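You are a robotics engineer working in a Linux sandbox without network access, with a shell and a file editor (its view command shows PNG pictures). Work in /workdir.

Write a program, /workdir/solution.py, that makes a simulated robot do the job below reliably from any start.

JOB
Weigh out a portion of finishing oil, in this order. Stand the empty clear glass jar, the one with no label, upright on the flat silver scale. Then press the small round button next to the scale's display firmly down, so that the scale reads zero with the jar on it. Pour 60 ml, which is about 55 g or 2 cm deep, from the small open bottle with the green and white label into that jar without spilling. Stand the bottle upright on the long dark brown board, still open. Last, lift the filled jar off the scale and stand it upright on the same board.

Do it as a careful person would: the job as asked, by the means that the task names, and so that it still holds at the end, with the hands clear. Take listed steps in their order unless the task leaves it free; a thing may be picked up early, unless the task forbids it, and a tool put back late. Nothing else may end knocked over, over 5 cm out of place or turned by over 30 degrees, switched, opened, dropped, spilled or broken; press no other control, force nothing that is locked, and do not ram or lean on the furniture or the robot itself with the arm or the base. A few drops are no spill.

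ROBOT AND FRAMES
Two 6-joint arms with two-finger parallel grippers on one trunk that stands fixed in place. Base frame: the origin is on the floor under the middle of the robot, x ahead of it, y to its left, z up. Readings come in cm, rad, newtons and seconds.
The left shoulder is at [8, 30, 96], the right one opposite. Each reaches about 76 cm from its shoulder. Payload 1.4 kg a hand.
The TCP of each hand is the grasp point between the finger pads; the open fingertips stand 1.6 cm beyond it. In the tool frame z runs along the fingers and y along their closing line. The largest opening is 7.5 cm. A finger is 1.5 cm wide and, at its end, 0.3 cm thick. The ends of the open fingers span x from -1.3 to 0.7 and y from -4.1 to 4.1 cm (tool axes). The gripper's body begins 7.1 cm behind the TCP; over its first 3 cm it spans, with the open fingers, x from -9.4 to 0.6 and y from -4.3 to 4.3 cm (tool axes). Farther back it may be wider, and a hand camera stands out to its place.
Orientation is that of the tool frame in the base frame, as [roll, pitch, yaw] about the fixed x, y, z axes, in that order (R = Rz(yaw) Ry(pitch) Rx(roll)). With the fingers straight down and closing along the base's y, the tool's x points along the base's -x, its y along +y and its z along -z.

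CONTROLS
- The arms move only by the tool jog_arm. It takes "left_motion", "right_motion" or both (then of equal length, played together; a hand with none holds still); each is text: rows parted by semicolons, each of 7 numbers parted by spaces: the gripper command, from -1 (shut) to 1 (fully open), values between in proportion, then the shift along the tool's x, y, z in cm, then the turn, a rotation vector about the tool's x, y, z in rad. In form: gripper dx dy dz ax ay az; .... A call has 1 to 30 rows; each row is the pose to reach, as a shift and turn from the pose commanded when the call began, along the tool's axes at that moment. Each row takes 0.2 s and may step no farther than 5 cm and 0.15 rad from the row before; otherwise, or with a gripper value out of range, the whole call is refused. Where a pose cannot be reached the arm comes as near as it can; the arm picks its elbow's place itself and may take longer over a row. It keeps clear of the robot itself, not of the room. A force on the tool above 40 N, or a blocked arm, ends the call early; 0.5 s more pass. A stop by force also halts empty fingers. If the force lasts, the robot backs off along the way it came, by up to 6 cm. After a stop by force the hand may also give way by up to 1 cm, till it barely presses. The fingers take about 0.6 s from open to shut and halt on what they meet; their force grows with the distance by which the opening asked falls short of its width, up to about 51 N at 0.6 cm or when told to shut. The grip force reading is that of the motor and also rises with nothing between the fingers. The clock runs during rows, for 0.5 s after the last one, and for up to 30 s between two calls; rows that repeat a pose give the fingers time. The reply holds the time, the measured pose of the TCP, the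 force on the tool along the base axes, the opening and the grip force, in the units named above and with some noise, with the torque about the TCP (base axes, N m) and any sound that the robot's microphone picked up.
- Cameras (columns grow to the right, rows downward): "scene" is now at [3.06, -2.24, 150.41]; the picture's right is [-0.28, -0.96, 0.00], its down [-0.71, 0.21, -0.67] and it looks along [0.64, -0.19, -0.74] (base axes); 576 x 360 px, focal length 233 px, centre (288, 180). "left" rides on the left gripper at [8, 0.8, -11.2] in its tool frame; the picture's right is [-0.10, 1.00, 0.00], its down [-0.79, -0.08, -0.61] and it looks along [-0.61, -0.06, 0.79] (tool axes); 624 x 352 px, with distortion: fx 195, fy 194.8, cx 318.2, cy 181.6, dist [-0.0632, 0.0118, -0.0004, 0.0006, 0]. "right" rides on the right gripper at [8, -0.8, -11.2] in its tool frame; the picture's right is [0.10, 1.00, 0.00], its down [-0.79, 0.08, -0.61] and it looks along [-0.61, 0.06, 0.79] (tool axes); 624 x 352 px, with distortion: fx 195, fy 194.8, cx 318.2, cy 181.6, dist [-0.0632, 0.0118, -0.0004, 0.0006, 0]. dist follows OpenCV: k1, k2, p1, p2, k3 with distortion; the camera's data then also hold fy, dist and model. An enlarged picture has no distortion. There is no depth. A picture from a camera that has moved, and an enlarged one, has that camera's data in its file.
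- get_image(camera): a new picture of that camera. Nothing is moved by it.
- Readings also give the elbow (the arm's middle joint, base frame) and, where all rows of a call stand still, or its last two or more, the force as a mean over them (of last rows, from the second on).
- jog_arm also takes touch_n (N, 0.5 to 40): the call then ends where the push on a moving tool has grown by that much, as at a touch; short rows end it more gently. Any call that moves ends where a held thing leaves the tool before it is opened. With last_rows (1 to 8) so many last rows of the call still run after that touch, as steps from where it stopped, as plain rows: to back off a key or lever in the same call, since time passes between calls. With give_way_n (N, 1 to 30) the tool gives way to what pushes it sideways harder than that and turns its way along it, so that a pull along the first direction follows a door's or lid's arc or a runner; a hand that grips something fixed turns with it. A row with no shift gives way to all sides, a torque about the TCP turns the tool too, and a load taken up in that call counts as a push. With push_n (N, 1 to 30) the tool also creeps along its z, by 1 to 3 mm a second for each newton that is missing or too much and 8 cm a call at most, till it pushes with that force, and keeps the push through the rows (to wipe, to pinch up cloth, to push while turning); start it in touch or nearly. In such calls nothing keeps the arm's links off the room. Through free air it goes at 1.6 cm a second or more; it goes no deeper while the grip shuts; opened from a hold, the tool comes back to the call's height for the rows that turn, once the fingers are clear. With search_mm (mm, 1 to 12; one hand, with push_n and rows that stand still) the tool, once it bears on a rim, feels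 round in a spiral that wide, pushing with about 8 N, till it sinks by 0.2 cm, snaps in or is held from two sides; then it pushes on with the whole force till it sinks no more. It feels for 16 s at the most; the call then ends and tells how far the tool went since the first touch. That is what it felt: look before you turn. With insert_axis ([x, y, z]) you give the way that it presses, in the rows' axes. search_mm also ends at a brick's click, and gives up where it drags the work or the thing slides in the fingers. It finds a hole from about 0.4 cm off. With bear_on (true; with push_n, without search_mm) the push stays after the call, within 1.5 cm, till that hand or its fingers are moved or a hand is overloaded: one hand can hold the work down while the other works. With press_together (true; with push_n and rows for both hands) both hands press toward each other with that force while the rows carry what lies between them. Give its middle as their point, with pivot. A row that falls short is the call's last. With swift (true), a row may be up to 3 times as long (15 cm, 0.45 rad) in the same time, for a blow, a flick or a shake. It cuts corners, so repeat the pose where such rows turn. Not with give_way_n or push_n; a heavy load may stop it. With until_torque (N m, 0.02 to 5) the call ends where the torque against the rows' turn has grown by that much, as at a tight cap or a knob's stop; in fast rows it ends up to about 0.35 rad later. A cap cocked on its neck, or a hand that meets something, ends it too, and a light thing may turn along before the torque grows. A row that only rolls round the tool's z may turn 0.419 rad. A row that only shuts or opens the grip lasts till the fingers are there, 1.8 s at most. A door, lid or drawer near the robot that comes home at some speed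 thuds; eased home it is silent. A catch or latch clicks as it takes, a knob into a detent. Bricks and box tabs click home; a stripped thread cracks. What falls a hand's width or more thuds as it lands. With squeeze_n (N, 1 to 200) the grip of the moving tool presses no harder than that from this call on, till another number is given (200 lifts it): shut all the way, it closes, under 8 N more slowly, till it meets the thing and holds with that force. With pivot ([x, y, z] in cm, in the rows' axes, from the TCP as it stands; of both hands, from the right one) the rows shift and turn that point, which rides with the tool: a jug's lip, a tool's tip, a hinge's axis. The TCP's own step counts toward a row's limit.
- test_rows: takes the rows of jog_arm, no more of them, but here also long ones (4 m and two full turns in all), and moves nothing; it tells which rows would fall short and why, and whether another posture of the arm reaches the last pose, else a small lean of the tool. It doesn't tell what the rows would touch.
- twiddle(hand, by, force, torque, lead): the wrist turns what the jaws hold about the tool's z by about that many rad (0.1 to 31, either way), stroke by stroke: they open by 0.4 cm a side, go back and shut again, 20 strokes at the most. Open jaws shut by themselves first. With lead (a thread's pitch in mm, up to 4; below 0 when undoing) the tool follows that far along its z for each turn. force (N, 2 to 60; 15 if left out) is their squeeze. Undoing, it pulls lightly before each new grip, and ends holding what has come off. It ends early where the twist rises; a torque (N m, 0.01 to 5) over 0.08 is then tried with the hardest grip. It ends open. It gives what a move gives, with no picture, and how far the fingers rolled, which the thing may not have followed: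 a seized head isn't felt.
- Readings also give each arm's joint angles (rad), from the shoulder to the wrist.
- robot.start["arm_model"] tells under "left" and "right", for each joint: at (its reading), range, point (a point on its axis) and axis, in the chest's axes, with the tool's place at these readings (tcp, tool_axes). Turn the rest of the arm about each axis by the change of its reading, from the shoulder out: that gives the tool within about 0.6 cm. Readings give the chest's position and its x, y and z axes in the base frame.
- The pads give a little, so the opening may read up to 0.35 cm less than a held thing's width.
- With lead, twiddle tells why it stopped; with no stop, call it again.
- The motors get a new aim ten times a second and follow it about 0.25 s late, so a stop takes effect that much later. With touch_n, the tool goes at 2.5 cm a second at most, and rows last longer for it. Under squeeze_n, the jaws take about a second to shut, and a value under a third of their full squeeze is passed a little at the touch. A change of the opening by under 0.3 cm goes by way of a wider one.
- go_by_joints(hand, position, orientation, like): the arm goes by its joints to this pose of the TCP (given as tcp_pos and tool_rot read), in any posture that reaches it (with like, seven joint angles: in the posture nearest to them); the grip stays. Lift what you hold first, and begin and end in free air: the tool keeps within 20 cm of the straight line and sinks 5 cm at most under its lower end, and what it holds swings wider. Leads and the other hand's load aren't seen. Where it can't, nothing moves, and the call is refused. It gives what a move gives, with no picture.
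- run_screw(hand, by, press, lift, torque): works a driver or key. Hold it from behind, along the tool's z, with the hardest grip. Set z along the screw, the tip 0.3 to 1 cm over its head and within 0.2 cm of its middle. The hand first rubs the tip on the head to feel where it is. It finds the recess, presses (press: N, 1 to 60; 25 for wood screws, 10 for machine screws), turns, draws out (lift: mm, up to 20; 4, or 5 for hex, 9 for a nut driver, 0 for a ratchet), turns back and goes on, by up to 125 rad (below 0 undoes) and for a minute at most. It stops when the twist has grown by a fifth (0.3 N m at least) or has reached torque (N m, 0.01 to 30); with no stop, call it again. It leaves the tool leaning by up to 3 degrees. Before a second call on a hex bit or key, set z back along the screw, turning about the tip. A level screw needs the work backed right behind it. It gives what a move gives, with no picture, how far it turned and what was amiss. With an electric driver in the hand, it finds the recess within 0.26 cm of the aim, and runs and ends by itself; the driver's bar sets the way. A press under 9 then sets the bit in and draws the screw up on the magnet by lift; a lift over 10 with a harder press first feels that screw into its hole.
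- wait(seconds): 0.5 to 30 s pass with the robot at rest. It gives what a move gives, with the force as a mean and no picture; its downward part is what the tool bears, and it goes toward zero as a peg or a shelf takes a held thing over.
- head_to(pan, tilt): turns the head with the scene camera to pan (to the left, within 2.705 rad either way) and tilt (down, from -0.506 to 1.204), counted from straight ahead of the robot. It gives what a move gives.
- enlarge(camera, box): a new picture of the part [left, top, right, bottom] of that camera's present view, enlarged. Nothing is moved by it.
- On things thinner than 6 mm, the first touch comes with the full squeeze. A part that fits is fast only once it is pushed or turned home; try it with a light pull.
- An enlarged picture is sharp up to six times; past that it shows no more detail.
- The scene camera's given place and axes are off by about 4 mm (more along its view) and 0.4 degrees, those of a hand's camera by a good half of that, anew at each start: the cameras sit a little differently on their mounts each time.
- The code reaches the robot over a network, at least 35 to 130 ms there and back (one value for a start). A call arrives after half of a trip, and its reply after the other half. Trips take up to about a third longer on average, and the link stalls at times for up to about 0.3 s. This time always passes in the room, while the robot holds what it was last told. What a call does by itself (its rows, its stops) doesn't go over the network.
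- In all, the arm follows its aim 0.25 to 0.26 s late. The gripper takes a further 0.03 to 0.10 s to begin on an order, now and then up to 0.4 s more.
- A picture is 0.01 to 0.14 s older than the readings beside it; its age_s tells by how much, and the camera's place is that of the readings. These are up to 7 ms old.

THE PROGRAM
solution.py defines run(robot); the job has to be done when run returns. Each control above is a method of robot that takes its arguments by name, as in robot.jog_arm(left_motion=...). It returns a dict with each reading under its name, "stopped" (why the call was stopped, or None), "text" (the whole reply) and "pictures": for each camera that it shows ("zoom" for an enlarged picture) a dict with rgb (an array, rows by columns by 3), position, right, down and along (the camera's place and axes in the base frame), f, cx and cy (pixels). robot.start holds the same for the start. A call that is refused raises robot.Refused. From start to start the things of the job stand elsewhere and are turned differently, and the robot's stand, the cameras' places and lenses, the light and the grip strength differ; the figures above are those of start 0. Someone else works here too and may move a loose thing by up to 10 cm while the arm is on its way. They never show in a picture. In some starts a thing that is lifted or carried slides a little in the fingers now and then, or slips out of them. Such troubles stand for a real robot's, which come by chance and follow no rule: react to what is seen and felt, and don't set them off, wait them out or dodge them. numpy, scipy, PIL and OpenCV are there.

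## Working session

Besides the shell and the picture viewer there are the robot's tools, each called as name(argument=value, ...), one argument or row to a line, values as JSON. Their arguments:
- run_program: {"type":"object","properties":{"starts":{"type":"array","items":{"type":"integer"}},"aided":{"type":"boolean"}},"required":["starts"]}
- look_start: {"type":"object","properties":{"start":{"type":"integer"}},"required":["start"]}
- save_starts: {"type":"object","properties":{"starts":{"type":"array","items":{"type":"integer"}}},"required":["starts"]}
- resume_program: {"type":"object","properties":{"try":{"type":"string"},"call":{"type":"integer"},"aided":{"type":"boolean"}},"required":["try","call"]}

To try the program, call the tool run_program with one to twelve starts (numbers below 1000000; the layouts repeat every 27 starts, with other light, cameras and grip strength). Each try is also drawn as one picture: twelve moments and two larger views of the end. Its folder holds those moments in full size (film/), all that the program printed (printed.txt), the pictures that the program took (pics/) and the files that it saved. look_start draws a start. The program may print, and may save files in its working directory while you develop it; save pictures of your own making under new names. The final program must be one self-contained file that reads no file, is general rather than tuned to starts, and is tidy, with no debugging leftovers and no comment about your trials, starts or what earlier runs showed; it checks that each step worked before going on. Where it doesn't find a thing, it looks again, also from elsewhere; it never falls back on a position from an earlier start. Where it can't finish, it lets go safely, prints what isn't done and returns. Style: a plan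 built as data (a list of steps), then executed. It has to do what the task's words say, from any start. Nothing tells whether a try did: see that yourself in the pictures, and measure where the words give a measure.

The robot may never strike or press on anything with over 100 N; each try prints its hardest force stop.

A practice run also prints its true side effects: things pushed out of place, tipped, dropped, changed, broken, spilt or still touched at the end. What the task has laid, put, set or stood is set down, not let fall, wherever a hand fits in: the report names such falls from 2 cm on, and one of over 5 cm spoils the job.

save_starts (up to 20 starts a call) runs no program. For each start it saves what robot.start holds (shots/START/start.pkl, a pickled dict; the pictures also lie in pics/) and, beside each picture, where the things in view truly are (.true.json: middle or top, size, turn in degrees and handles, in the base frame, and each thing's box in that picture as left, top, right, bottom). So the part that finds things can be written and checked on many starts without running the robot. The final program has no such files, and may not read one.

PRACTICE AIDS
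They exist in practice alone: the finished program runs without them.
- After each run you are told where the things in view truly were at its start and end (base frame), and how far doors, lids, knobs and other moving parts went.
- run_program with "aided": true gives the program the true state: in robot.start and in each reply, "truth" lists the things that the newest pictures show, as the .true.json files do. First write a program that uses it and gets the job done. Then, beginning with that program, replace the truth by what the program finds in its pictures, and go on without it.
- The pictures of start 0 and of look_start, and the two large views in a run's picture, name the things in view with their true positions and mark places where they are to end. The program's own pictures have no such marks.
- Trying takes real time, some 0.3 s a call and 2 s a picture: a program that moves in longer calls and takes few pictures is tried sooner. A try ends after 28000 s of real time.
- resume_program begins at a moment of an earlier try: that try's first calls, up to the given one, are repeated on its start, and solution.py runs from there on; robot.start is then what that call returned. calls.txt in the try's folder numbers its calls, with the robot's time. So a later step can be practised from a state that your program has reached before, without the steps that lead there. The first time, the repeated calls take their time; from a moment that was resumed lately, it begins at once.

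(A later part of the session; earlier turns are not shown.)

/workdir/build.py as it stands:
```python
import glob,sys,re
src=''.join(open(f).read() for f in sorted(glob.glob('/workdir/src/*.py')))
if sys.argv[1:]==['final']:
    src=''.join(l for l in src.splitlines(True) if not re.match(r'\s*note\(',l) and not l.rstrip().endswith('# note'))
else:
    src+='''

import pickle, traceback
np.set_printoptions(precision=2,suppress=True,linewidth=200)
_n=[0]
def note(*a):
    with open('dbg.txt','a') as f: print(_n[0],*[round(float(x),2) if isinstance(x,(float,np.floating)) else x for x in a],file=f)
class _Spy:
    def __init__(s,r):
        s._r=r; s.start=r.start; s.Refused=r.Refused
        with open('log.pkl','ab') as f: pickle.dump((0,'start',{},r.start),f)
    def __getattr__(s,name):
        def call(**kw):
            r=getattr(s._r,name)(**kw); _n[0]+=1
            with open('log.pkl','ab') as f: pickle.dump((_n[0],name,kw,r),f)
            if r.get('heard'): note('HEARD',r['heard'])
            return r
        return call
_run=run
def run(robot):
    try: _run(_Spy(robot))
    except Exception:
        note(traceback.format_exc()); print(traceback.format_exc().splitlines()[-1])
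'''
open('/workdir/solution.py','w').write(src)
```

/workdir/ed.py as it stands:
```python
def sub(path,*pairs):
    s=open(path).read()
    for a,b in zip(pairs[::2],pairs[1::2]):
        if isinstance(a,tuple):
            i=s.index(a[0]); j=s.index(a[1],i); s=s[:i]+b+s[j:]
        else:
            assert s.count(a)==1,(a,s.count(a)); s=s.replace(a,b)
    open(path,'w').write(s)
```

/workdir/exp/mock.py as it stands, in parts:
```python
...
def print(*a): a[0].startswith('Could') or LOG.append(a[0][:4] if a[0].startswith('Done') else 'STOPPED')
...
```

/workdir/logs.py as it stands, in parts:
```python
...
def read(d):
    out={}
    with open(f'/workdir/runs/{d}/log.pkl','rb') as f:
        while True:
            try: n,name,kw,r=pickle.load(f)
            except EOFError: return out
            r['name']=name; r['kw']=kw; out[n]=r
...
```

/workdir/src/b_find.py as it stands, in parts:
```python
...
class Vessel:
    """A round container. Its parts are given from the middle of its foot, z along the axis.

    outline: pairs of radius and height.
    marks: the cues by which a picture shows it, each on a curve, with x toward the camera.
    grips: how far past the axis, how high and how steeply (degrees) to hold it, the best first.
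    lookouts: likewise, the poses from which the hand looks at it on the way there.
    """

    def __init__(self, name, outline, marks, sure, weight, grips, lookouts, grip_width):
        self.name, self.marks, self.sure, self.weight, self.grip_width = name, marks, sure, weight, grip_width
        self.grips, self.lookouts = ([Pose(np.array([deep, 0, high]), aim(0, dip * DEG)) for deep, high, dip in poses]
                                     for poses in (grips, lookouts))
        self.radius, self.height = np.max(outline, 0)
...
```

```bash
cd /workdir && python3 - <<'E'
from ed import sub
sub('src/b_find.py','''    grips: how far past the axis,''','''    sure: the least score of these marks that counts as seeing it.
    grips: how far past the axis,''')
E
python3 build.py final && cp solution.py final_v2.py && awk 'length>120{print FILENAME": "FNR": "length}' solution.py; grep -n -i -E "note|truth|open\(|pickle|trial|start [0-9]" solution.py; wc -l solution.py; md5sum solution.py; python3 - <<'E'
import re,ast
s=open('/workdir/solution.py').read()
names=set()
for n in ast.walk(ast.parse(s)):
    if isinstance(n,(ast.FunctionDef,ast.ClassDef)): names.add(n.name)
    if isinstance(n,ast.Name) and isinstance(n.ctx,ast.Store): names.add(n.id)
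    if isinstance(n,ast.Attribute) and isinstance(n.ctx,ast.Store): names.add(n.attr)
print([n for n in names if len(re.findall(r'\b'+n+r'\b',s))<2])
for f in ast.walk(ast.parse(s)):
    if isinstance(f,ast.FunctionDef):
        st={n.id for n in ast.walk(f) if isinstance(n,ast.Name) and isinstance(n.ctx,ast.Store)}|{a.arg for a in f.args.args}
        ld={n.id for n in ast.walk(f) if isinstance(n,ast.Name) and isinstance(n.ctx,ast.Load)}
        if st-ld-{'_'}: print(f.name,st-ld-{'_'})
print(re.findall(r'\n{4,}',s))
E
```

```text
579:        trial, root = copy(view), np.linalg.cholesky(doubt)
583:            trial.pose = view.pose.nudged(root @ by)
584:            return trial
1237 solution.py
b860b5a8376106e271a82f4f7553a1f6  solution.py
['__matmul__']
[]
```

run_program(
  starts=[17,18,19,20,21,22,23,24,25,26],
  aided=false,
)

```text
start 17: the program ran to its end; ended at 294 s after 223 calls; force stops 0; side effects: none; picture: runs/023_start17/film.png
truly, at the start (base frame, cm): clean spare jar middle [65.9, -32.3, 91.2], turned -97.0 degrees; bench scale pan top [63.3, -16.0, 89.8], turned -90.0 degrees; linseed oil bottle middle [66.4, -2.7, 95.9], turned -79.0 degrees; walnut board middle [68.3, 12.5, 88.6], turned -178.0 degrees; lid middle [55.0, 24.0, 88.8], turned -90.0 degrees; bench scale middle [61.5, -16.0, 88.9], turned -90.0 degrees; scoop drawer middle [66.6, 24.8, 72.3], slid to 0.0 (shut 0.0, open 33.0); abrasives drawer middle [66.6, -22.7, 72.3], slid to 0.0 (shut 0.0, open 33.0); bare ash butter board middle [81.5, -25.5, 88.6], turned 0.0 degrees
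truly, at the end (base frame, cm): clean spare jar middle [62.6, 11.8, 92.4], turned -58.0 degrees; bench scale pan top [63.3, -16.0, 89.8], turned -90.0 degrees; bench scale tare button middle [52.9, -21.5, 89.9], slid to -0.0 (shut 0.0, open 0.2); linseed oil bottle middle [74.4, 12.2, 97.1], turned -65.0 degrees; walnut board middle [68.3, 12.5, 88.6], turned -178.0 degrees; vice screw bar middle [41.5, -80.0, 92.6], turned to 0.0 degrees (shut 0.0, open 200.0); vice jaw middle [49.0, -80.0, 95.0], slid to 0.0 (shut 0.0, open 8.0); lid middle [55.0, 24.0, 88.8], turned -90.0 degrees
truly, parts that move: scoop drawer slides from 0 (shut) to 330 (open) mm: 0 at the start, 0 to 0 on the way, 0 at the end; abrasives drawer slides from 0 (shut) to 330 (open) mm: 0 at the start, 0 to 0 on the way, 0 at the end; vice screw bar turns from 0 (shut) to 200 (open) degrees: 0 at the start, 0 to 0 on the way, 0 at the end; vice jaw slides from 0 (shut) to 80 (open) mm: 0 at the start, 0 to 0 on the way, 0 at the end; bench scale tare button slides from 0 (shut) to 2 (open) mm: -0 at the start, -0 to 2 on the way, -0 at the end; spoon drawer slides from 0 (shut) to 330 (open) mm: 0 at the start, 0 to 0 on the way, 0 at the end; wax drawer slides from 0 (shut) to 330 (open) mm: 0 at the start, 0 to 0 on the way, 0 at the end
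Done, with 55 g of oil in the jar.

start 18: the program ran to its end; ended at 404 s after 303 calls; force stops 0; side effects: none; picture: runs/023_start18/film.png
truly, at the start (base frame, cm): clean spare jar middle [54.4, -35.9, 91.2], turned -29.0 degrees; bench scale pan top [58.3, -11.0, 89.8], turned -90.0 degrees; bench scale tare button middle [47.9, -16.5, 89.9], slid to -0.0 (shut 0.0, open 0.2); linseed oil bottle middle [64.1, 3.0, 95.9], turned 175.0 degrees; walnut board middle [58.1, 18.6, 88.6], turned 3.0 degrees; lid middle [50.0, 29.0, 88.8], turned -90.0 degrees; vice screw bar middle [36.5, -75.0, 92.6], turned to 0.0 degrees (shut 0.0, open 200.0); vice jaw middle [44.0, -75.0, 95.0], slid to 0.0 (shut 0.0, open 8.0); scoop drawer middle [61.6, 29.8, 72.3], slid to 0.0 (shut 0.0, open 33.0); wax drawer middle [61.6, -57.7, 72.3], slid to 0.0 (shut 0.0, open 33.0); bench scale middle [56.5, -11.0, 88.9], turned -90.0 degrees; pasteboard care card middle [70.5, -75.0, 88.0], turned -86.0 degrees
truly, at the end (base frame, cm): clean spare jar middle [53.0, 17.9, 92.4], turned -6.0 degrees; bench scale pan top [58.3, -11.0, 89.8], turned -90.0 degrees; bench scale tare button middle [47.9, -16.5, 89.9], slid to -0.0 (shut 0.0, open 0.2); linseed oil bottle middle [64.7, 18.4, 97.1], turned -176.0 degrees; walnut board middle [58.1, 18.6, 88.6], turned 3.0 degrees; vice jaw middle [44.0, -75.0, 95.0], slid to 0.0 (shut 0.0, open 8.0); vice screw bar middle [36.5, -75.0, 92.6], turned to 0.0 degrees (shut 0.0, open 200.0); lid middle [50.0, 29.0, 88.8], turned -90.0 degrees
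truly, parts that move: bench scale tare button slides from 0 (shut) to 2 (open) mm: -0 at the start, -0 to 2 on the way, -0 at the end; vice screw bar turns from 0 (shut) to 200 (open) degrees: 0 at the start, 0 to 0 on the way, 0 at the end; vice jaw slides from 0 (shut) to 80 (open) mm: 0 at the start, 0 to 0 on the way, 0 at the end; scoop drawer slides from 0 (shut) to 330 (open) mm: 0 at the start, 0 to 0 on the way, 0 at the end; wax drawer slides from 0 (shut) to 330 (open) mm: 0 at the start, 0 to 0 on the way, 0 at the end; spoon drawer slides from 0 (shut) to 330 (open) mm: 0 at the start, 0 to 0 on the way, 0 at the end; abrasives drawer slides from 0 (shut) to 330 (open) mm: 0 at the start, 0 to 0 on the way, 0 at the end
Could not pour the oil into the jar: the bottle has slipped out of the fingers.
Could not stand the filled jar on the board: the left arm was stopped: stopped in row 10 (left hand): the held thing left the tool; the commanded pose is now the measured one.
Done, with 56 g of oil in the jar.

start 19: the program ran to its end; ended at 306 s after 215 calls; force stops 0; side effects: none; picture: runs/023_start19/film.png
truly, at the start (base frame, cm): clean spare jar middle [50.4, -22.6, 91.2], turned -48.0 degrees; bench scale pan top [58.3, -6.0, 89.8], turned -90.0 degrees; bench scale tare button middle [47.9, -11.5, 89.9], slid to -0.0 (shut 0.0, open 0.2); linseed oil bottle middle [52.1, 8.7, 95.9], turned 142.0 degrees; walnut board middle [56.6, 21.4, 88.6], turned 4.0 degrees; lid middle [50.0, 34.0, 88.8], turned -90.0 degrees; scoop drawer middle [61.6, 34.8, 72.3], slid to 0.0 (shut 0.0, open 33.0); bench scale middle [56.5, -6.0, 88.9], turned -90.0 degrees; abrasives drawer middle [61.6, -12.7, 72.3], slid to 0.0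 (shut 0.0, open 33.0); wax drawer middle [61.6, -52.7, 72.3], slid to 0.0 (shut 0.0, open 33.0); vice jaw middle [44.0, -70.0, 95.0], slid to 0.0 (shut 0.0, open 8.0)
truly, at the end (base frame, cm): clean spare jar middle [51.0, 20.9, 92.4], turned -6.0 degrees; bench scale pan top [58.3, -6.0, 89.8], turned -90.0 degrees; bench scale tare button middle [47.9, -11.5, 89.9], slid to -0.0 (shut 0.0, open 0.2); linseed oil bottle middle [63.0, 21.4, 97.1], turned 157.0 degrees; walnut board middle [56.6, 21.4, 88.6], turned 4.0 degrees; vice jaw middle [44.0, -70.0, 95.0], slid to 0.0 (shut 0.0, open 8.0); vice screw bar middle [36.5, -70.0, 92.6], turned to 0.0 degrees (shut 0.0, open 200.0); lid middle [50.0, 34.0, 88.8], turned -90.0 degrees; pasteboard care card middle [70.5, -70.0, 88.0], turned -86.0 degrees
truly, parts that move: bench scale tare button slides from 0 (shut) to 2 (open) mm: -0 at the start, -0 to 2 on the way, -0 at the end; scoop drawer slides from 0 (shut) to 330 (open) mm: 0 at the start, 0 to 0 on the way, 0 at the end; abrasives drawer slides from 0 (shut) to 330 (open) mm: 0 at the start, 0 to 0 on the way, 0 at the end; wax drawer slides from 0 (shut) to 330 (open) mm: 0 at the start, 0 to 0 on the way, 0 at the end; vice jaw slides from 0 (shut) to 80 (open) mm: 0 at the start, 0 to 0 on the way, 0 at the end; vice screw bar turns from 0 (shut) to 200 (open) degrees: 0 at the start, 0 to 0 on the way, 0 at the end; spoon drawer slides from 0 (shut) to 330 (open) mm: 0 at the start, 0 to 0 on the way, 0 at the end; dial turns from 0 (shut) to 355 (open) degrees: 0 at the start, 0 to 0 on the way, 0 at the end
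Could not stand the empty jar on the scale: the jar is no longer where it was.
Done, with 54 g of oil in the jar.

start 20: the program ran to its end; ended at 277 s after 202 calls; force stops 0; side effects: none; picture: runs/023_start20/film.png
truly, at the start (base frame, cm): clean spare jar middle [64.0, -33.3, 91.2], turned -54.0 degrees; bench scale pan top [63.3, -6.0, 89.8], turned -90.0 degrees; bench scale tare button middle [52.9, -11.5, 89.9], slid to -0.0 (shut 0.0, open 0.2); linseed oil bottle middle [57.9, 7.3, 95.9], turned -69.0 degrees; walnut board middle [70.0, 23.5, 88.6], turned 179.0 degrees; vice screw bar middle [41.5, -70.0, 92.6], turned to 0.0 degrees (shut 0.0, open 200.0); vice jaw middle [49.0, -70.0, 95.0], slid to 0.0 (shut 0.0, open 8.0); scoop drawer middle [66.6, 34.8, 72.3], slid to 0.0 (shut 0.0, open 33.0); wax drawer middle [66.6, -52.7, 72.3], slid to 0.0 (shut 0.0, open 33.0); bench scale middle [61.5, -6.0, 88.9], turned -90.0 degrees
truly, at the end (base frame, cm): clean spare jar middle [63.8, 23.3, 92.4], turned -2.0 degrees; bench scale pan top [63.3, -6.0, 89.8], turned -90.0 degrees; bench scale tare button middle [52.9, -11.5, 89.9], slid to -0.0 (shut 0.0, open 0.2); linseed oil bottle middle [75.9, 23.1, 97.1], turned -51.0 degrees; walnut board middle [70.0, 23.5, 88.6], turned 179.0 degrees; vice screw bar middle [41.5, -70.0, 92.6], turned to 0.0 degrees (shut 0.0, open 200.0); vice jaw middle [49.0, -70.0, 95.0], slid to 0.0 (shut 0.0, open 8.0); lid middle [55.0, 34.0, 88.8], turned -90.0 degrees
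truly, parts that move: bench scale tare button slides from 0 (shut) to 2 (open) mm: -0 at the start, -0 to 2 on the way, -0 at the end; vice screw bar turns from 0 (shut) to 200 (open) degrees: 0 at the start, 0 to 0 on the way, 0 at the end; vice jaw slides from 0 (shut) to 80 (open) mm: 0 at the start, 0 to 0 on the way, 0 at the end; scoop drawer slides from 0 (shut) to 330 (open) mm: 0 at the start, 0 to 0 on the way, 0 at the end; wax drawer slides from 0 (shut) to 330 (open) mm: 0 at the start, 0 to 0 on the way, 0 at the end; abrasives drawer slides from 0 (shut) to 330 (open) mm: 0 at the start, 0 to 0 on the way, 0 at the end
Done, with 55 g of oil in the jar.

start 21: the program ran to its end; ended at 278 s after 202 calls; force stops 0; side effects: none; picture: runs/023_start21/film.png
truly, at the start (base frame, cm): clean spare jar middle [63.5, -24.8, 91.2], turned 70.0 degrees; bench scale pan top [63.3, -6.0, 89.8], turned -90.0 degrees; bench scale tare button middle [52.9, -11.5, 89.9], slid to -0.0 (shut 0.0, open 0.2); linseed oil bottle middle [69.5, 8.8, 95.9], turned 144.0 degrees; walnut board middle [66.5, 21.5, 88.6], turned 178.0 degrees; scoop drawer middle [66.6, 34.8, 72.3], slid to 0.0 (shut 0.0, open 33.0); bench scale middle [61.5, -6.0, 88.9], turned -90.0 degrees; abrasives drawer middle [66.6, -12.7, 72.3], slid to 0.0 (shut 0.0, open 33.0); wax drawer middle [66.6, -52.7, 72.3], slid to 0.0 (shut 0.0, open 33.0); bare ash butter board middle [81.5, -15.5, 88.6], turned 0.0 degrees
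truly, at the end (base frame, cm): clean spare jar middle [60.4, 21.3, 92.4], turned 112.0 degrees; bench scale pan top [63.3, -6.0, 89.8], turned -90.0 degrees; bench scale tare button middle [52.9, -11.5, 89.9], slid to -0.0 (shut 0.0, open 0.2); linseed oil bottle middle [72.5, 20.9, 97.1], turned 155.0 degrees; walnut board middle [66.5, 21.5, 88.6], turned 178.0 degrees; vice screw bar middle [41.5, -70.0, 92.6], turned to 0.0 degrees (shut 0.0, open 200.0); vice jaw middle [49.0, -70.0, 95.0], slid to 0.0 (shut 0.0, open 8.0); lid middle [55.0, 34.0, 88.8], turned -90.0 degrees
truly, parts that move: bench scale tare button slides from 0 (shut) to 2 (open) mm: -0 at the start, -0 to 2 on the way, -0 at the end; scoop drawer slides from 0 (shut) to 330 (open) mm: 0 at the start, 0 to 0 on the way, 0 at the end; abrasives drawer slides from 0 (shut) to 330 (open) mm: 0 at the start, 0 to 0 on the way, 0 at the end; wax drawer slides from 0 (shut) to 330 (open) mm: 0 at the start, 0 to 0 on the way, 0 at the end; vice screw bar turns from 0 (shut) to 200 (open) degrees: 0 at the start, 0 to 0 on the way, 0 at the end; vice jaw slides from 0 (shut) to 80 (open) mm: 0 at the start, 0 to 0 on the way, 0 at the end
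Done, with 54 g of oil in the jar.

start 22: the program ran to its end; ended at 324 s after 227 calls; force stops 0; side effects: none; picture: runs/023_start22/film.png
truly, at the start (base frame, cm): clean spare jar middle [52.1, -28.6, 91.2], turned -64.0 degrees; bench scale pan top [58.3, -11.0, 89.8], turned -90.0 degrees; bench scale tare button middle [47.9, -16.5, 89.9], slid to -0.0 (shut 0.0, open 0.2); linseed oil bottle middle [53.8, 8.0, 95.9], turned 180.0 degrees; walnut board middle [62.0, 18.0, 88.6], turned 0.0 degrees; lid middle [50.0, 29.0, 88.8], turned -90.0 degrees; vice screw bar middle [36.5, -75.0, 92.6], turned to 0.0 degrees (shut 0.0, open 200.0); vice jaw middle [44.0, -75.0, 95.0], slid to 0.0 (shut 0.0, open 8.0); scoop drawer middle [61.6, 29.8, 72.3], slid to 0.0 (shut 0.0, open 33.0); wax drawer middle [61.6, -57.7, 72.3], slid to 0.0 (shut 0.0, open 33.0); bench scale middle [56.5, -11.0, 88.9], turned -90.0 degrees; pasteboard care card middle [70.5, -75.0, 88.0], turned -86.0 degrees
truly, at the end (base frame, cm): clean spare jar middle [56.0, 17.6, 92.4], turned -63.0 degrees; bench scale pan top [58.3, -11.0, 89.8], turned -90.0 degrees; bench scale tare button middle [47.9, -16.5, 89.9], slid to -0.0 (shut 0.0, open 0.2); linseed oil bottle middle [68.1, 17.7, 97.1], turned -169.0 degrees; walnut board middle [62.0, 18.0, 88.6], turned 0.0 degrees; vice jaw middle [44.0, -75.0, 95.0], slid to 0.0 (shut 0.0, open 8.0); vice screw bar middle [36.5, -75.0, 92.6], turned to 0.0 degrees (shut 0.0, open 200.0); lid middle [50.0, 29.0, 88.8], turned -90.0 degrees
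truly, parts that move: bench scale tare button slides from 0 (shut) to 2 (open) mm: -0 at the start, -0 to 2 on the way, -0 at the end; vice screw bar turns from 0 (shut) to 200 (open) degrees: 0 at the start, 0 to 0 on the way, 0 at the end; vice jaw slides from 0 (shut) to 80 (open) mm: 0 at the start, 0 to 0 on the way, 0 at the end; scoop drawer slides from 0 (shut) to 330 (open) mm: 0 at the start, 0 to 0 on the way, 0 at the end; wax drawer slides from 0 (shut) to 330 (open) mm: 0 at the start, 0 to 0 on the way, 0 at the end; spoon drawer slides from 0 (shut) to 330 (open) mm: 0 at the start, 0 to 0 on the way, 0 at the end; abrasives drawer slides from 0 (shut) to 330 (open) mm: 0 at the start, 0 to 0 on the way, 0 at the end
Could not stand the filled jar on the board: the left arm was stopped: stopped in row 8 (left hand): the held thing left the tool; the commanded pose is now the measured one.
Done, with 54 g of oil in the jar.

start 23: the program ran to its end; ended at 347 s after 247 calls; force stops 0; side effects: none; picture: runs/023_start23/film.png
truly, at the start (base frame, cm): clean spare jar middle [50.6, -30.3, 91.2], turned -153.0 degrees; bench scale pan top [58.3, -6.0, 89.8], turned -90.0 degrees; bench scale tare button middle [47.9, -11.5, 89.9], slid to -0.0 (shut 0.0, open 0.2); linseed oil bottle middle [52.4, 11.2, 95.9], turned 139.0 degrees; walnut board middle [66.0, 24.3, 88.6], turned -5.0 degrees; lid middle [50.0, 34.0, 88.8], turned -90.0 degrees; vice screw bar middle [36.5, -70.0, 92.6], turned to 0.0 degrees (shut 0.0, open 200.0); vice jaw middle [44.0, -70.0, 95.0], slid to 0.0 (shut 0.0, open 8.0); scoop drawer middle [61.6, 34.8, 72.3], slid to 0.0 (shut 0.0, open 33.0); wax drawer middle [61.6, -52.7, 72.3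], slid to 0.0 (shut 0.0, open 33.0); bench scale middle [56.5, -6.0, 88.9], turned -90.0 degrees; pasteboard care card middle [70.5, -70.0, 88.0], turned -86.0 degrees
truly, at the end (base frame, cm): clean spare jar middle [60.2, 24.3, 92.4], turned -104.0 degrees; bench scale pan top [58.3, -6.0, 89.8], turned -90.0 degrees; bench scale tare button middle [47.9, -11.5, 89.9], slid to -0.0 (shut 0.0, open 0.2); linseed oil bottle middle [72.1, 23.4, 97.1], turned 155.0 degrees; walnut board middle [66.0, 24.3, 88.6], turned -5.0 degrees; vice jaw middle [44.0, -70.0, 95.0], slid to 0.0 (shut 0.0, open 8.0); vice screw bar middle [36.5, -70.0, 92.6], turned to 0.0 degrees (shut 0.0, open 200.0); lid middle [50.0, 34.0, 88.8], turned -90.0 degrees; pasteboard care card middle [70.5, -70.0, 88.0], turned -86.0 degrees
truly, parts that move: bench scale tare button slides from 0 (shut) to 2 (open) mm: -0 at the start, -0 to 2 on the way, -0 at the end; vice screw bar turns from 0 (shut) to 200 (open) degrees: 0 at the start, 0 to 0 on the way, 0 at the end; vice jaw slides from 0 (shut) to 80 (open) mm: 0 at the start, 0 to 0 on the way, 0 at the end; scoop drawer slides from 0 (shut) to 330 (open) mm: 0 at the start, 0 to 0 on the way, 0 at the end; wax drawer slides from 0 (shut) to 330 (open) mm: 0 at the start, 0 to 0 on the way, 0 at the end; spoon drawer slides from 0 (shut) to 330 (open) mm: 0 at the start, 0 to 0 on the way, 0 at the end; abrasives drawer slides from 0 (shut) to 330 (open) mm: 0 at the start, 0 to 0 on the way, 0 at the end; dial turns from 0 (shut) to 355 (open) degrees: 0 at the start, 0 to 0 on the way, 0 at the end
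Could not zero the scale: the jar is no longer where it was.
Done, with 54 g of oil in the jar.

start 24: the program ran to its end; ended at 350 s after 250 calls; force stops 0; side effects: none; picture: runs/023_start24/film.png
truly, at the start (base frame, cm): clean spare jar middle [54.0, -29.4, 91.2], turned -88.0 degrees; bench scale pan top [58.3, -11.0, 89.8], turned -90.0 degrees; bench scale tare button middle [47.9, -16.5, 89.9], slid to -0.0 (shut 0.0, open 0.2); linseed oil bottle middle [60.6, 2.7, 95.9], turned -70.0 degrees; walnut board middle [66.1, 17.1, 88.6], turned 178.0 degrees; lid middle [50.0, 29.0, 88.8], turned -90.0 degrees; vice screw bar middle [36.5, -75.0, 92.6], turned to 0.0 degrees (shut 0.0, open 200.0); vice jaw middle [44.0, -75.0, 95.0], slid to 0.0 (shut 0.0, open 8.0); scoop drawer middle [61.6, 29.8, 72.3], slid to 0.0 (shut 0.0, open 33.0); wax drawer middle [61.6, -57.7, 72.3], slid to 0.0 (shut 0.0, open 33.0); bench scale middle [56.5, -11.0, 88.9], turned -90.0 degrees; pasteboard care card middle [70.5, -75.0, 88.0], turned -86.0 degrees
truly, at the end (base frame, cm): clean spare jar middle [59.9, 17.0, 92.4], turned -35.0 degrees; bench scale pan top [58.3, -11.0, 89.8], turned -90.0 degrees; bench scale tare button middle [47.9, -16.5, 89.9], slid to -0.0 (shut 0.0, open 0.2); linseed oil bottle middle [72.3, 16.4, 97.1], turned -54.0 degrees; walnut board middle [66.1, 17.1, 88.6], turned 178.0 degrees; vice jaw middle [44.0, -75.0, 95.0], slid to 0.0 (shut 0.0, open 8.0); vice screw bar middle [36.5, -75.0, 92.6], turned to 0.0 degrees (shut 0.0, open 200.0); lid middle [50.0, 29.0, 88.8], turned -90.0 degrees
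truly, parts that move: bench scale tare button slides from 0 (shut) to 2 (open) mm: -0 at the start, -0 to 2 on the way, -0 at the end; vice screw bar turns from 0 (shut) to 200 (open) degrees: 0 at the start, 0 to 0 on the way, 0 at the end; vice jaw slides from 0 (shut) to 80 (open) mm: 0 at the start, 0 to 0 on the way, 0 at the end; scoop drawer slides from 0 (shut) to 330 (open) mm: 0 at the start, 0 to 0 on the way, 0 at the end; wax drawer slides from 0 (shut) to 330 (open) mm: 0 at the start, 0 to 0 on the way, 0 at the end; spoon drawer slides from 0 (shut) to 330 (open) mm: 0 at the start, 0 to 0 on the way, 0 at the end; abrasives drawer slides from 0 (shut) to 330 (open) mm: 0 at the start, 0 to 0 on the way, 0 at the end
Could not stand the empty jar on the scale: the jar is no longer where it was.
Could not pour the oil into the jar: the bottle has slipped out of the fingers.
Done, with 55 g of oil in the jar.

start 25: the program ran to its end; ended at 288 s after 211 calls; force stops 0; side effects: none; picture: runs/023_start25/film.png
truly, at the start (base frame, cm): clean spare jar middle [55.8, -30.0, 91.2], turned 59.0 degrees; bench scale pan top [53.3, -11.0, 89.8], turned -90.0 degrees; bench scale tare button middle [42.9, -16.5, 89.9], slid to -0.0 (shut 0.0, open 0.2); linseed oil bottle middle [40.2, 6.2, 95.9], turned -161.0 degrees; walnut board middle [49.0, 17.6, 88.6], turned -4.0 degrees; lid middle [45.0, 29.0, 88.8], turned -90.0 degrees; bench scale middle [51.5, -11.0, 88.9], turned -90.0 degrees; scoop drawer middle [56.6, 29.8, 72.3], slid to 0.0 (shut 0.0, open 33.0); abrasives drawer middle [56.6, -17.7, 72.3], slid to 0.0 (shut 0.0, open 33.0); wax drawer middle [56.6, -57.7, 72.3], slid to 0.0 (shut 0.0, open 33.0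); bare ash butter board middle [71.5, -20.5, 88.6], turned 0.0 degrees
truly, at the end (base frame, cm): clean spare jar middle [43.3, 17.7, 92.4], turned 103.0 degrees; bench scale pan top [53.3, -11.0, 89.8], turned -90.0 degrees; bench scale tare button middle [42.9, -16.5, 89.9], slid to -0.0 (shut 0.0, open 0.2); linseed oil bottle middle [55.5, 16.8, 97.1], turned -145.0 degrees; walnut board middle [49.0, 17.6, 88.6], turned -4.0 degrees; vice jaw middle [39.0, -75.0, 95.0], slid to 0.0 (shut 0.0, open 8.0); vice screw bar middle [31.5, -75.0, 92.6], turned to 0.0 degrees (shut 0.0, open 200.0); lid middle [45.0, 29.0, 88.8], turned -90.0 degrees; wax drawer middle [56.6, -57.7, 72.3], slid to 0.0 (shut 0.0, open 33.0); pasteboard care card middle [65.5, -75.0, 88.0], turned -86.0 degrees
truly, parts that move: bench scale tare button slides from 0 (shut) to 2 (open) mm: -0 at the start, -0 to 2 on the way, -0 at the end; scoop drawer slides from 0 (shut) to 330 (open) mm: 0 at the start, 0 to 0 on the way, 0 at the end; abrasives drawer slides from 0 (shut) to 330 (open) mm: 0 at the start, 0 to 0 on the way, 0 at the end; wax drawer slides from 0 (shut) to 330 (open) mm: 0 at the start, 0 to 0 on the way, 0 at the end; vice jaw slides from 0 (shut) to 80 (open) mm: 0 at the start, 0 to 0 on the way, 0 at the end; vice screw bar turns from 0 (shut) to 200 (open) degrees: 0 at the start, 0 to 0 on the way, 0 at the end; spoon drawer slides from 0 (shut) to 330 (open) mm: 0 at the start, 0 to 0 on the way, 0 at the end
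Done, with 56 g of oil in the jar.

start 26: the program ran to its end; ended at 274 s after 203 calls; force stops 0; side effects: none; picture: runs/023_start26/film.png
truly, at the start (base frame, cm): clean spare jar middle [48.8, -28.0, 91.2], turned -152.0 degrees; bench scale pan top [53.3, -11.0, 89.8], turned -90.0 degrees; bench scale tare button middle [42.9, -16.5, 89.9], slid to -0.0 (shut 0.0, open 0.2); linseed oil bottle middle [40.6, 7.1, 95.9], turned 134.0 degrees; walnut board middle [57.2, 18.7, 88.6], turned -5.0 degrees; lid middle [45.0, 29.0, 88.8], turned -90.0 degrees; bench scale middle [51.5, -11.0, 88.9], turned -90.0 degrees; scoop drawer middle [56.6, 29.8, 72.3], slid to 0.0 (shut 0.0, open 33.0); abrasives drawer middle [56.6, -17.7, 72.3], slid to 0.0 (shut 0.0, open 33.0); wax drawer middle [56.6, -57.7, 72.3], slid to 0.0 (shut 0.0, open 33.0); bare ash butter board middle [71.5, -20.5, 88.6], turned 0.0 degrees
truly, at the end (base frame, cm): clean spare jar middle [51.4, 19.0, 92.4], turned -106.0 degrees; bench scale pan top [53.3, -11.0, 89.8], turned -90.0 degrees; bench scale tare button middle [42.9, -16.5, 89.9], slid to -0.0 (shut 0.0, open 0.2); linseed oil bottle middle [63.2, 17.8, 97.1], turned 156.0 degrees; walnut board middle [57.2, 18.7, 88.6], turned -5.0 degrees; vice jaw middle [39.0, -75.0, 95.0], slid to 0.0 (shut 0.0, open 8.0); vice screw bar middle [31.5, -75.0, 92.6], turned to 0.0 degrees (shut 0.0, open 200.0); lid middle [45.0, 29.0, 88.8], turned -90.0 degrees; pasteboard care card middle [65.5, -75.0, 88.0], turned -86.0 degrees; wax drawer middle [56.6, -57.7, 72.3], slid to 0.0 (shut 0.0, open 33.0)
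truly, parts that move: bench scale tare button slides from 0 (shut) to 2 (open) mm: -0 at the start, -0 to 2 on the way, -0 at the end; scoop drawer slides from 0 (shut) to 330 (open) mm: 0 at the start, 0 to 0 on the way, 0 at the end; abrasives drawer slides from 0 (shut) to 330 (open) mm: 0 at the start, 0 to 0 on the way, 0 at the end; wax drawer slides from 0 (shut) to 330 (open) mm: 0 at the start, 0 to 0 on the way, 0 at the end; vice jaw slides from 0 (shut) to 80 (open) mm: 0 at the start, 0 to 0 on the way, 0 at the end; vice screw bar turns from 0 (shut) to 200 (open) degrees: 0 at the start, 0 to 0 on the way, 0 at the end; spoon drawer slides from 0 (shut) to 330 (open) mm: 0 at the start, 0 to 0 on the way, 0 at the end; dial turns from 0 (shut) to 355 (open) degrees: 0 at the start, 0 to 0 on the way, 0 at the end
Done, with 54 g of oil in the jar.
```

```bash
cd /workdir && md5sum solution.py final_v2.py && wc -l solution.py && ls runs | tail -15 && ls runs/023_start18 && for s in 18 19 22 23 24; do echo "== $s"; cat runs/023_start$s/printed.txt; done
```

```text
b860b5a8376106e271a82f4f7553a1f6  solution.py
b860b5a8376106e271a82f4f7553a1f6  final_v2.py
1237 solution.py
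021_start59
021_start62
022_start55
022_start57
022_start91
023_start17
023_start18
023_start19
023_start20
023_start21
023_start22
023_start23
023_start24
023_start25
023_start26
calls.txt
film
film.png
pics
printed.txt
solution.py
== 18
Could not pour the oil into the jar: the bottle has slipped out of the fingers.
Could not stand the filled jar on the board: the left arm was stopped: stopped in row 10 (left hand): the held thing left the tool; the commanded pose is now the measured one.
Done, with 56 g of oil in the jar.
== 19
Could not stand the empty jar on the scale: the jar is no longer where it was.
Done, with 54 g of oil in the jar.
== 22
Could not stand the filled jar on the board: the left arm was stopped: stopped in row 8 (left hand): the held thing left the tool; the commanded pose is now the measured one.
Done, with 54 g of oil in the jar.
== 23
Could not zero the scale: the jar is no longer where it was.
Done, with 54 g of oil in the jar.
== 24
Could not stand the empty jar on the scale: the jar is no longer where it was.
Could not pour the oil into the jar: the bottle has slipped out of the fingers.
Done, with 55 g of oil in the jar.
```

View /workdir/runs/023_start18/film.png

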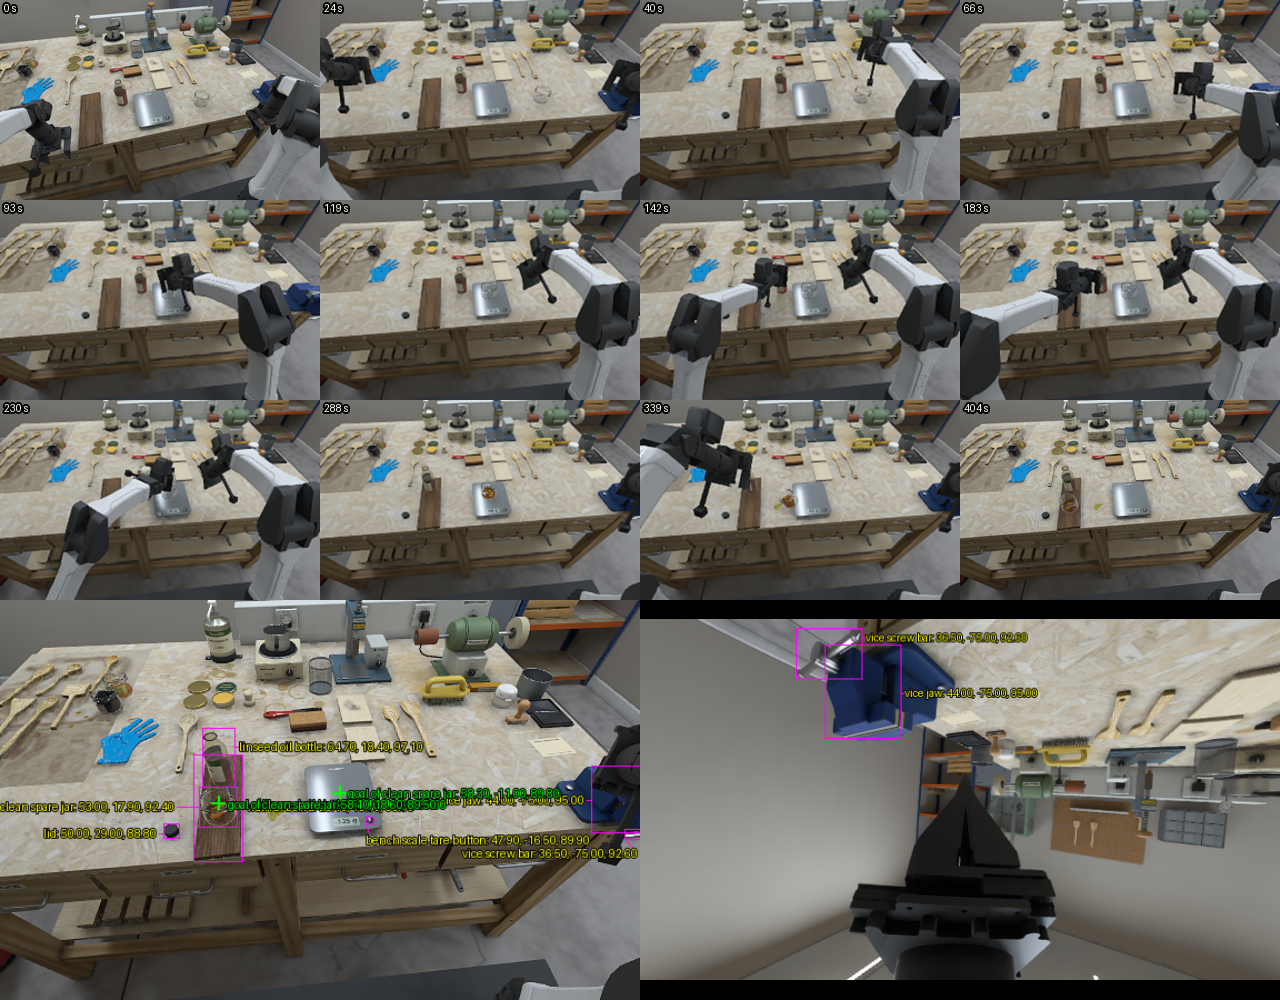

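View /workdir/runs/023_start23/film.png

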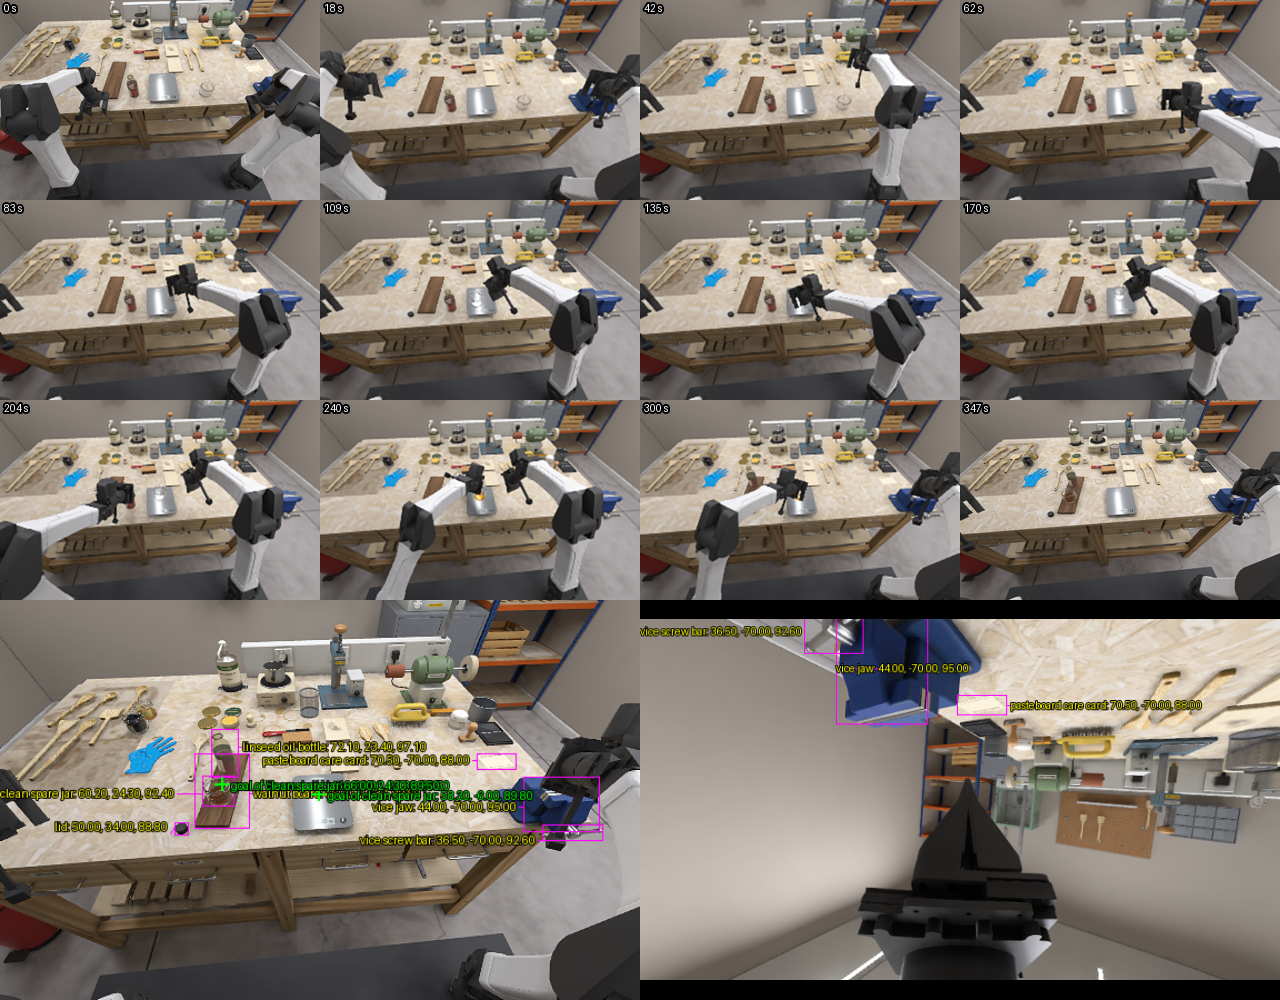

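```bash
cd /workdir && ls runs/023_start23/film runs/023_start23/pics | head -120 && cut -c1-170 runs/023_start23/calls.txt | head -80
```

```text
runs/023_start23/film:
00_0s.png
01_18s.png
02_42s.png
03_62s.png
04_83s.png
05_109s.png
06_135s.png
07_170s.png
08_204s.png
09_240s.png
10_300s.png
11_347s.png

runs/023_start23/pics:
000_left.json
000_left.png
000_right.json
000_right.png
000_scene.json
000_scene.png
006_scene.json
006_scene.png
007_zoom.json
007_zoom.png
008_zoom.json
008_zoom.png
009_zoom.json
009_zoom.png
010_zoom.json
010_zoom.png
011_zoom.json
011_zoom.png
012_zoom.json
012_zoom.png
015_left.json
015_left.png
016_left.json
016_left.png
018_left.json
018_left.png
021_left.json
021_left.png
024_left.json
024_left.png
028_right.json
028_right.png
029_right.json
029_right.png
032_right.json
032_right.png
034_right.json
034_right.png
037_right.json
037_right.png
040_zoom.json
040_zoom.png
041_zoom.json
041_zoom.png
042_zoom.json
042_zoom.png
043_zoom.json
043_zoom.png
045_right.json
045_right.png
046_zoom.json
046_zoom.png
049_zoom.json
049_zoom.png
056_zoom.json
056_zoom.png
077_zoom.json
077_zoom.png
080_right.json
080_right.png
081_zoom.json
081_zoom.png
085_zoom.json
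085_zoom.png
089_zoom.json
089_zoom.png
090_zoom.json
090_zoom.png
091_zoom.json
091_zoom.png
092_zoom.json
092_zoom.png
095_right.json
095_right.png
096_zoom.json
096_zoom.png
098_zoom.json
098_zoom.png
110_zoom.json
110_zoom.png
124_zoom.json
124_zoom.png
127_right.json
127_right.png
128_zoom.json
128_zoom.png
131_zoom.json
131_zoom.png
139_zoom.json
139_zoom.png
140_zoom.json
140_zoom.png
142_zoom.json
142_zoom.png
143_zoom.json
143_zoom.png
145_left.json
145_left.png
146_zoom.json
146_zoom.png
149_zoom.json
149_zoom.png
156_zoom.json
156_zoom.png
160_zoom.json
1 4.4 s jog_arm
2 8.8 s jog_arm
3 10.0 s head_to
4 11.1 s wait
5 11.2 s get_image
6 11.3 s enlarge
7 11.4 s enlarge
8 11.5 s enlarge
9 11.6 s enlarge
10 11.7 s enlarge
11 11.8 s enlarge
12 18.1 s jog_arm
13 18.2 s get_image
14 18.4 s get_image
15 21.4 s jog_arm
16 21.4 s get_image
17 24.0 s jog_arm
18 24.1 s get_image
19 29.7 s jog_arm
20 29.8 s get_image
21 35.5 s jog_arm
22 38.1 s jog_arm
23 38.2 s get_image
24 38.5 s get_image
25 41.6 s jog_arm
26 41.7 s get_image
27 44.3 s jog_arm
28 44.4 s get_image
29 49.4 s jog_arm
30 49.5 s get_image
31 55.0 s jog_arm
32 55.1 s enlarge
33 55.2 s enlarge
34 55.3 s enlarge
35 55.6 s enlarge
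36 59.0 s jog_arm
37 59.1 s get_image
38 59.7 s enlarge
39 61.7 s jog_arm
40 61.9 s enlarge
41 64.3 s jog_arm
42 66.5 s jog_arm
43 68.7 s jog_arm
44 70.5 s jog_arm
45 72.9 s jog_arm
46 73.0 s enlarge
47 75.4 s jog_arm
48 77.8 s jog_arm
49 80.3 s jog_arm
50 82.7 s jog_arm
51 85.1 s jog_arm
52 87.6 s jog_arm
53 89.4 s jog_arm
54 90.4 s jog_arm
55 91.4 s jog_arm
56 92.4 s jog_arm
57 93.4 s jog_arm
58 94.4 s jog_arm
59 96.2 s jog_arm
60 99.6 s jog_arm
61 104.2 s jog_arm
62 104.3 s enlarge
63 109.0 s jog_arm
64 109.1 s get_image
65 109.7 s enlarge
66 111.9 s jog_arm
67 113.1 s jog_arm
68 114.3 s jog_arm
69 114.4 s enlarge
70 117.5 s jog_arm
71 121.7 s jog_arm
72 121.8 s enlarge
73 121.9 s enlarge
74 122.0 s enlarge
75 122.4 s enlarge
76 127.0 s jog_arm
77 127.1 s get_image
78 127.6 s enlarge
79 129.6 s jog_arm
80 129.7 s enlarge
```

```bash
cd /workdir && ls runs/023_start18/film && ls runs/023_start18/pics/*.png | tail -50 && tail -75 runs/023_start18/calls.txt | tr '\n' ';' && python3 -c "
from PIL import Image
import glob
fs=sorted(glob.glob('runs/023_start18/film/*.png'))[-3:]
ims=[Image.open(f) for f in fs]
print([i.size for i in ims])
W,H=ims[0].size
box=(int(W*0.25),int(H*0.33),int(W*0.65),int(H*0.68))
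cs=[i.crop(box).resize((640,int(640*(box[3]-box[1])/(box[2]-box[0]))),Image.LANCZOS) for i in ims]
o=Image.new('RGB',(640*2,cs[0].size[1]*2))
for k,c in enumerate(cs): o.paste(c,(640*(k%2),c.size[1]*(k//2)))
o.save('/tmp/s18.png')
"
```

```text
00_0s.png
01_24s.png
02_40s.png
03_66s.png
04_93s.png
05_119s.png
06_142s.png
07_183s.png
08_230s.png
09_288s.png
10_339s.png
11_404s.png
runs/023_start18/pics/219_zoom.png
runs/023_start18/pics/221_zoom.png
runs/023_start18/pics/223_zoom.png
runs/023_start18/pics/225_zoom.png
runs/023_start18/pics/227_zoom.png
runs/023_start18/pics/229_zoom.png
runs/023_start18/pics/232_zoom.png
runs/023_start18/pics/233_zoom.png
runs/023_start18/pics/251_zoom.png
runs/023_start18/pics/252_zoom.png
runs/023_start18/pics/253_zoom.png
runs/023_start18/pics/254_zoom.png
runs/023_start18/pics/255_zoom.png
runs/023_start18/pics/257_left.png
runs/023_start18/pics/258_zoom.png
runs/023_start18/pics/260_zoom.png
runs/023_start18/pics/273_zoom.png
runs/023_start18/pics/280_zoom.png
runs/023_start18/pics/281_zoom.png
runs/023_start18/pics/282_zoom.png
runs/023_start18/pics/283_zoom.png
runs/023_start18/pics/284_zoom.png
runs/023_start18/pics/285_zoom.png
runs/023_start18/pics/286_zoom.png
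runs/023_start18/pics/287_zoom.png
runs/023_start18/pics/288_zoom.png
runs/023_start18/pics/291_left.png
runs/023_start18/pics/292_left.png
runs/023_start18/pics/293_zoom.png
runs/023_start18/pics/294_zoom.png
runs/023_start18/pics/295_zoom.png
runs/023_start18/pics/298_right.png
runs/023_start18/pics/299_right.png
runs/023_start18/pics/300_zoom.png
runs/023_start18/pics/301_zoom.png
runs/023_start18/pics/302_zoom.png
runs/023_start18/pics/304_zoom.png
runs/023_start18/pics/305_zoom.png
runs/023_start18/pics/306_zoom.png
runs/023_start18/pics/307_zoom.png
runs/023_start18/pics/308_zoom.png
runs/023_start18/pics/311_left.png
runs/023_start18/pics/312_zoom.png
runs/023_start18/pics/314_zoom.png
runs/023_start18/pics/321_zoom.png
runs/023_start18/pics/338_zoom.png
runs/023_start18/pics/339_zoom.png
runs/023_start18/pics/340_zoom.png
runs/023_start18/pics/341_zoom.png
runs/023_start18/pics/342_zoom.png
229 301.2 s jog_arm;230 302.6 s jog_arm;231 304.0 s jog_arm;232 305.2 s jog_arm;233 307.4 s jog_arm;234 308.6 s jog_arm;235 310.6 s jog_arm;236 312.3 s jog_arm;237 314.1 s jog_arm;238 315.7 s jog_arm;239 315.8 s enlarge;240 318.5 s jog_arm;241 321.0 s jog_arm;242 323.2 s jog_arm;243 326.6 s jog_arm;244 331.6 s jog_arm;245 331.7 s enlarge;246 331.8 s enlarge;247 331.9 s enlarge;248 332.2 s enlarge;249 332.3 s enlarge;250 332.4 s enlarge;251 332.5 s enlarge;252 332.6 s enlarge;253 332.7 s enlarge;254 338.7 s jog_arm;255 338.8 s get_image;256 339.5 s get_image;257 339.6 s enlarge;258 339.7 s enlarge;259 339.8 s enlarge;260 343.8 s jog_arm;261 349.8 s jog_arm;262 349.9 s get_image;263 350.6 s get_image;264 350.7 s enlarge;265 350.8 s enlarge;266 350.9 s enlarge;267 354.9 s jog_arm;268 355.6 s enlarge;269 355.9 s enlarge;270 356.1 s enlarge;271 356.2 s enlarge;272 356.5 s enlarge;273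 361.5 s jog_arm;274 361.6 s get_image;275 361.9 s enlarge;276 364.2 s jog_arm;277 364.2 s enlarge;278 366.9 s jog_arm;279 369.1 s jog_arm;280 371.1 s jog_arm;281 372.9 s jog_arm;282 374.9 s jog_arm;283 376.5 s jog_arm;284 376.6 s enlarge;285 379.0 s jog_arm;286 381.4 s jog_arm;287 383.8 s jog_arm;288 386.2 s jog_arm;289 388.0 s jog_arm;290 389.0 s jog_arm;291 390.0 s jog_arm;292 391.0 s jog_arm;293 392.0 s jog_arm;294 393.0 s jog_arm;295 394.0 s jog_arm;296 395.8 s jog_arm;297 399.2 s jog_arm;298 403.0 s jog_arm;299 403.1 s enlarge;300 403.3 s enlarge;301 403.4 s enlarge;302 403.5 s enlarge;303 403.8 s enlarge;[(640, 400), (640, 400), (640, 400)]
```

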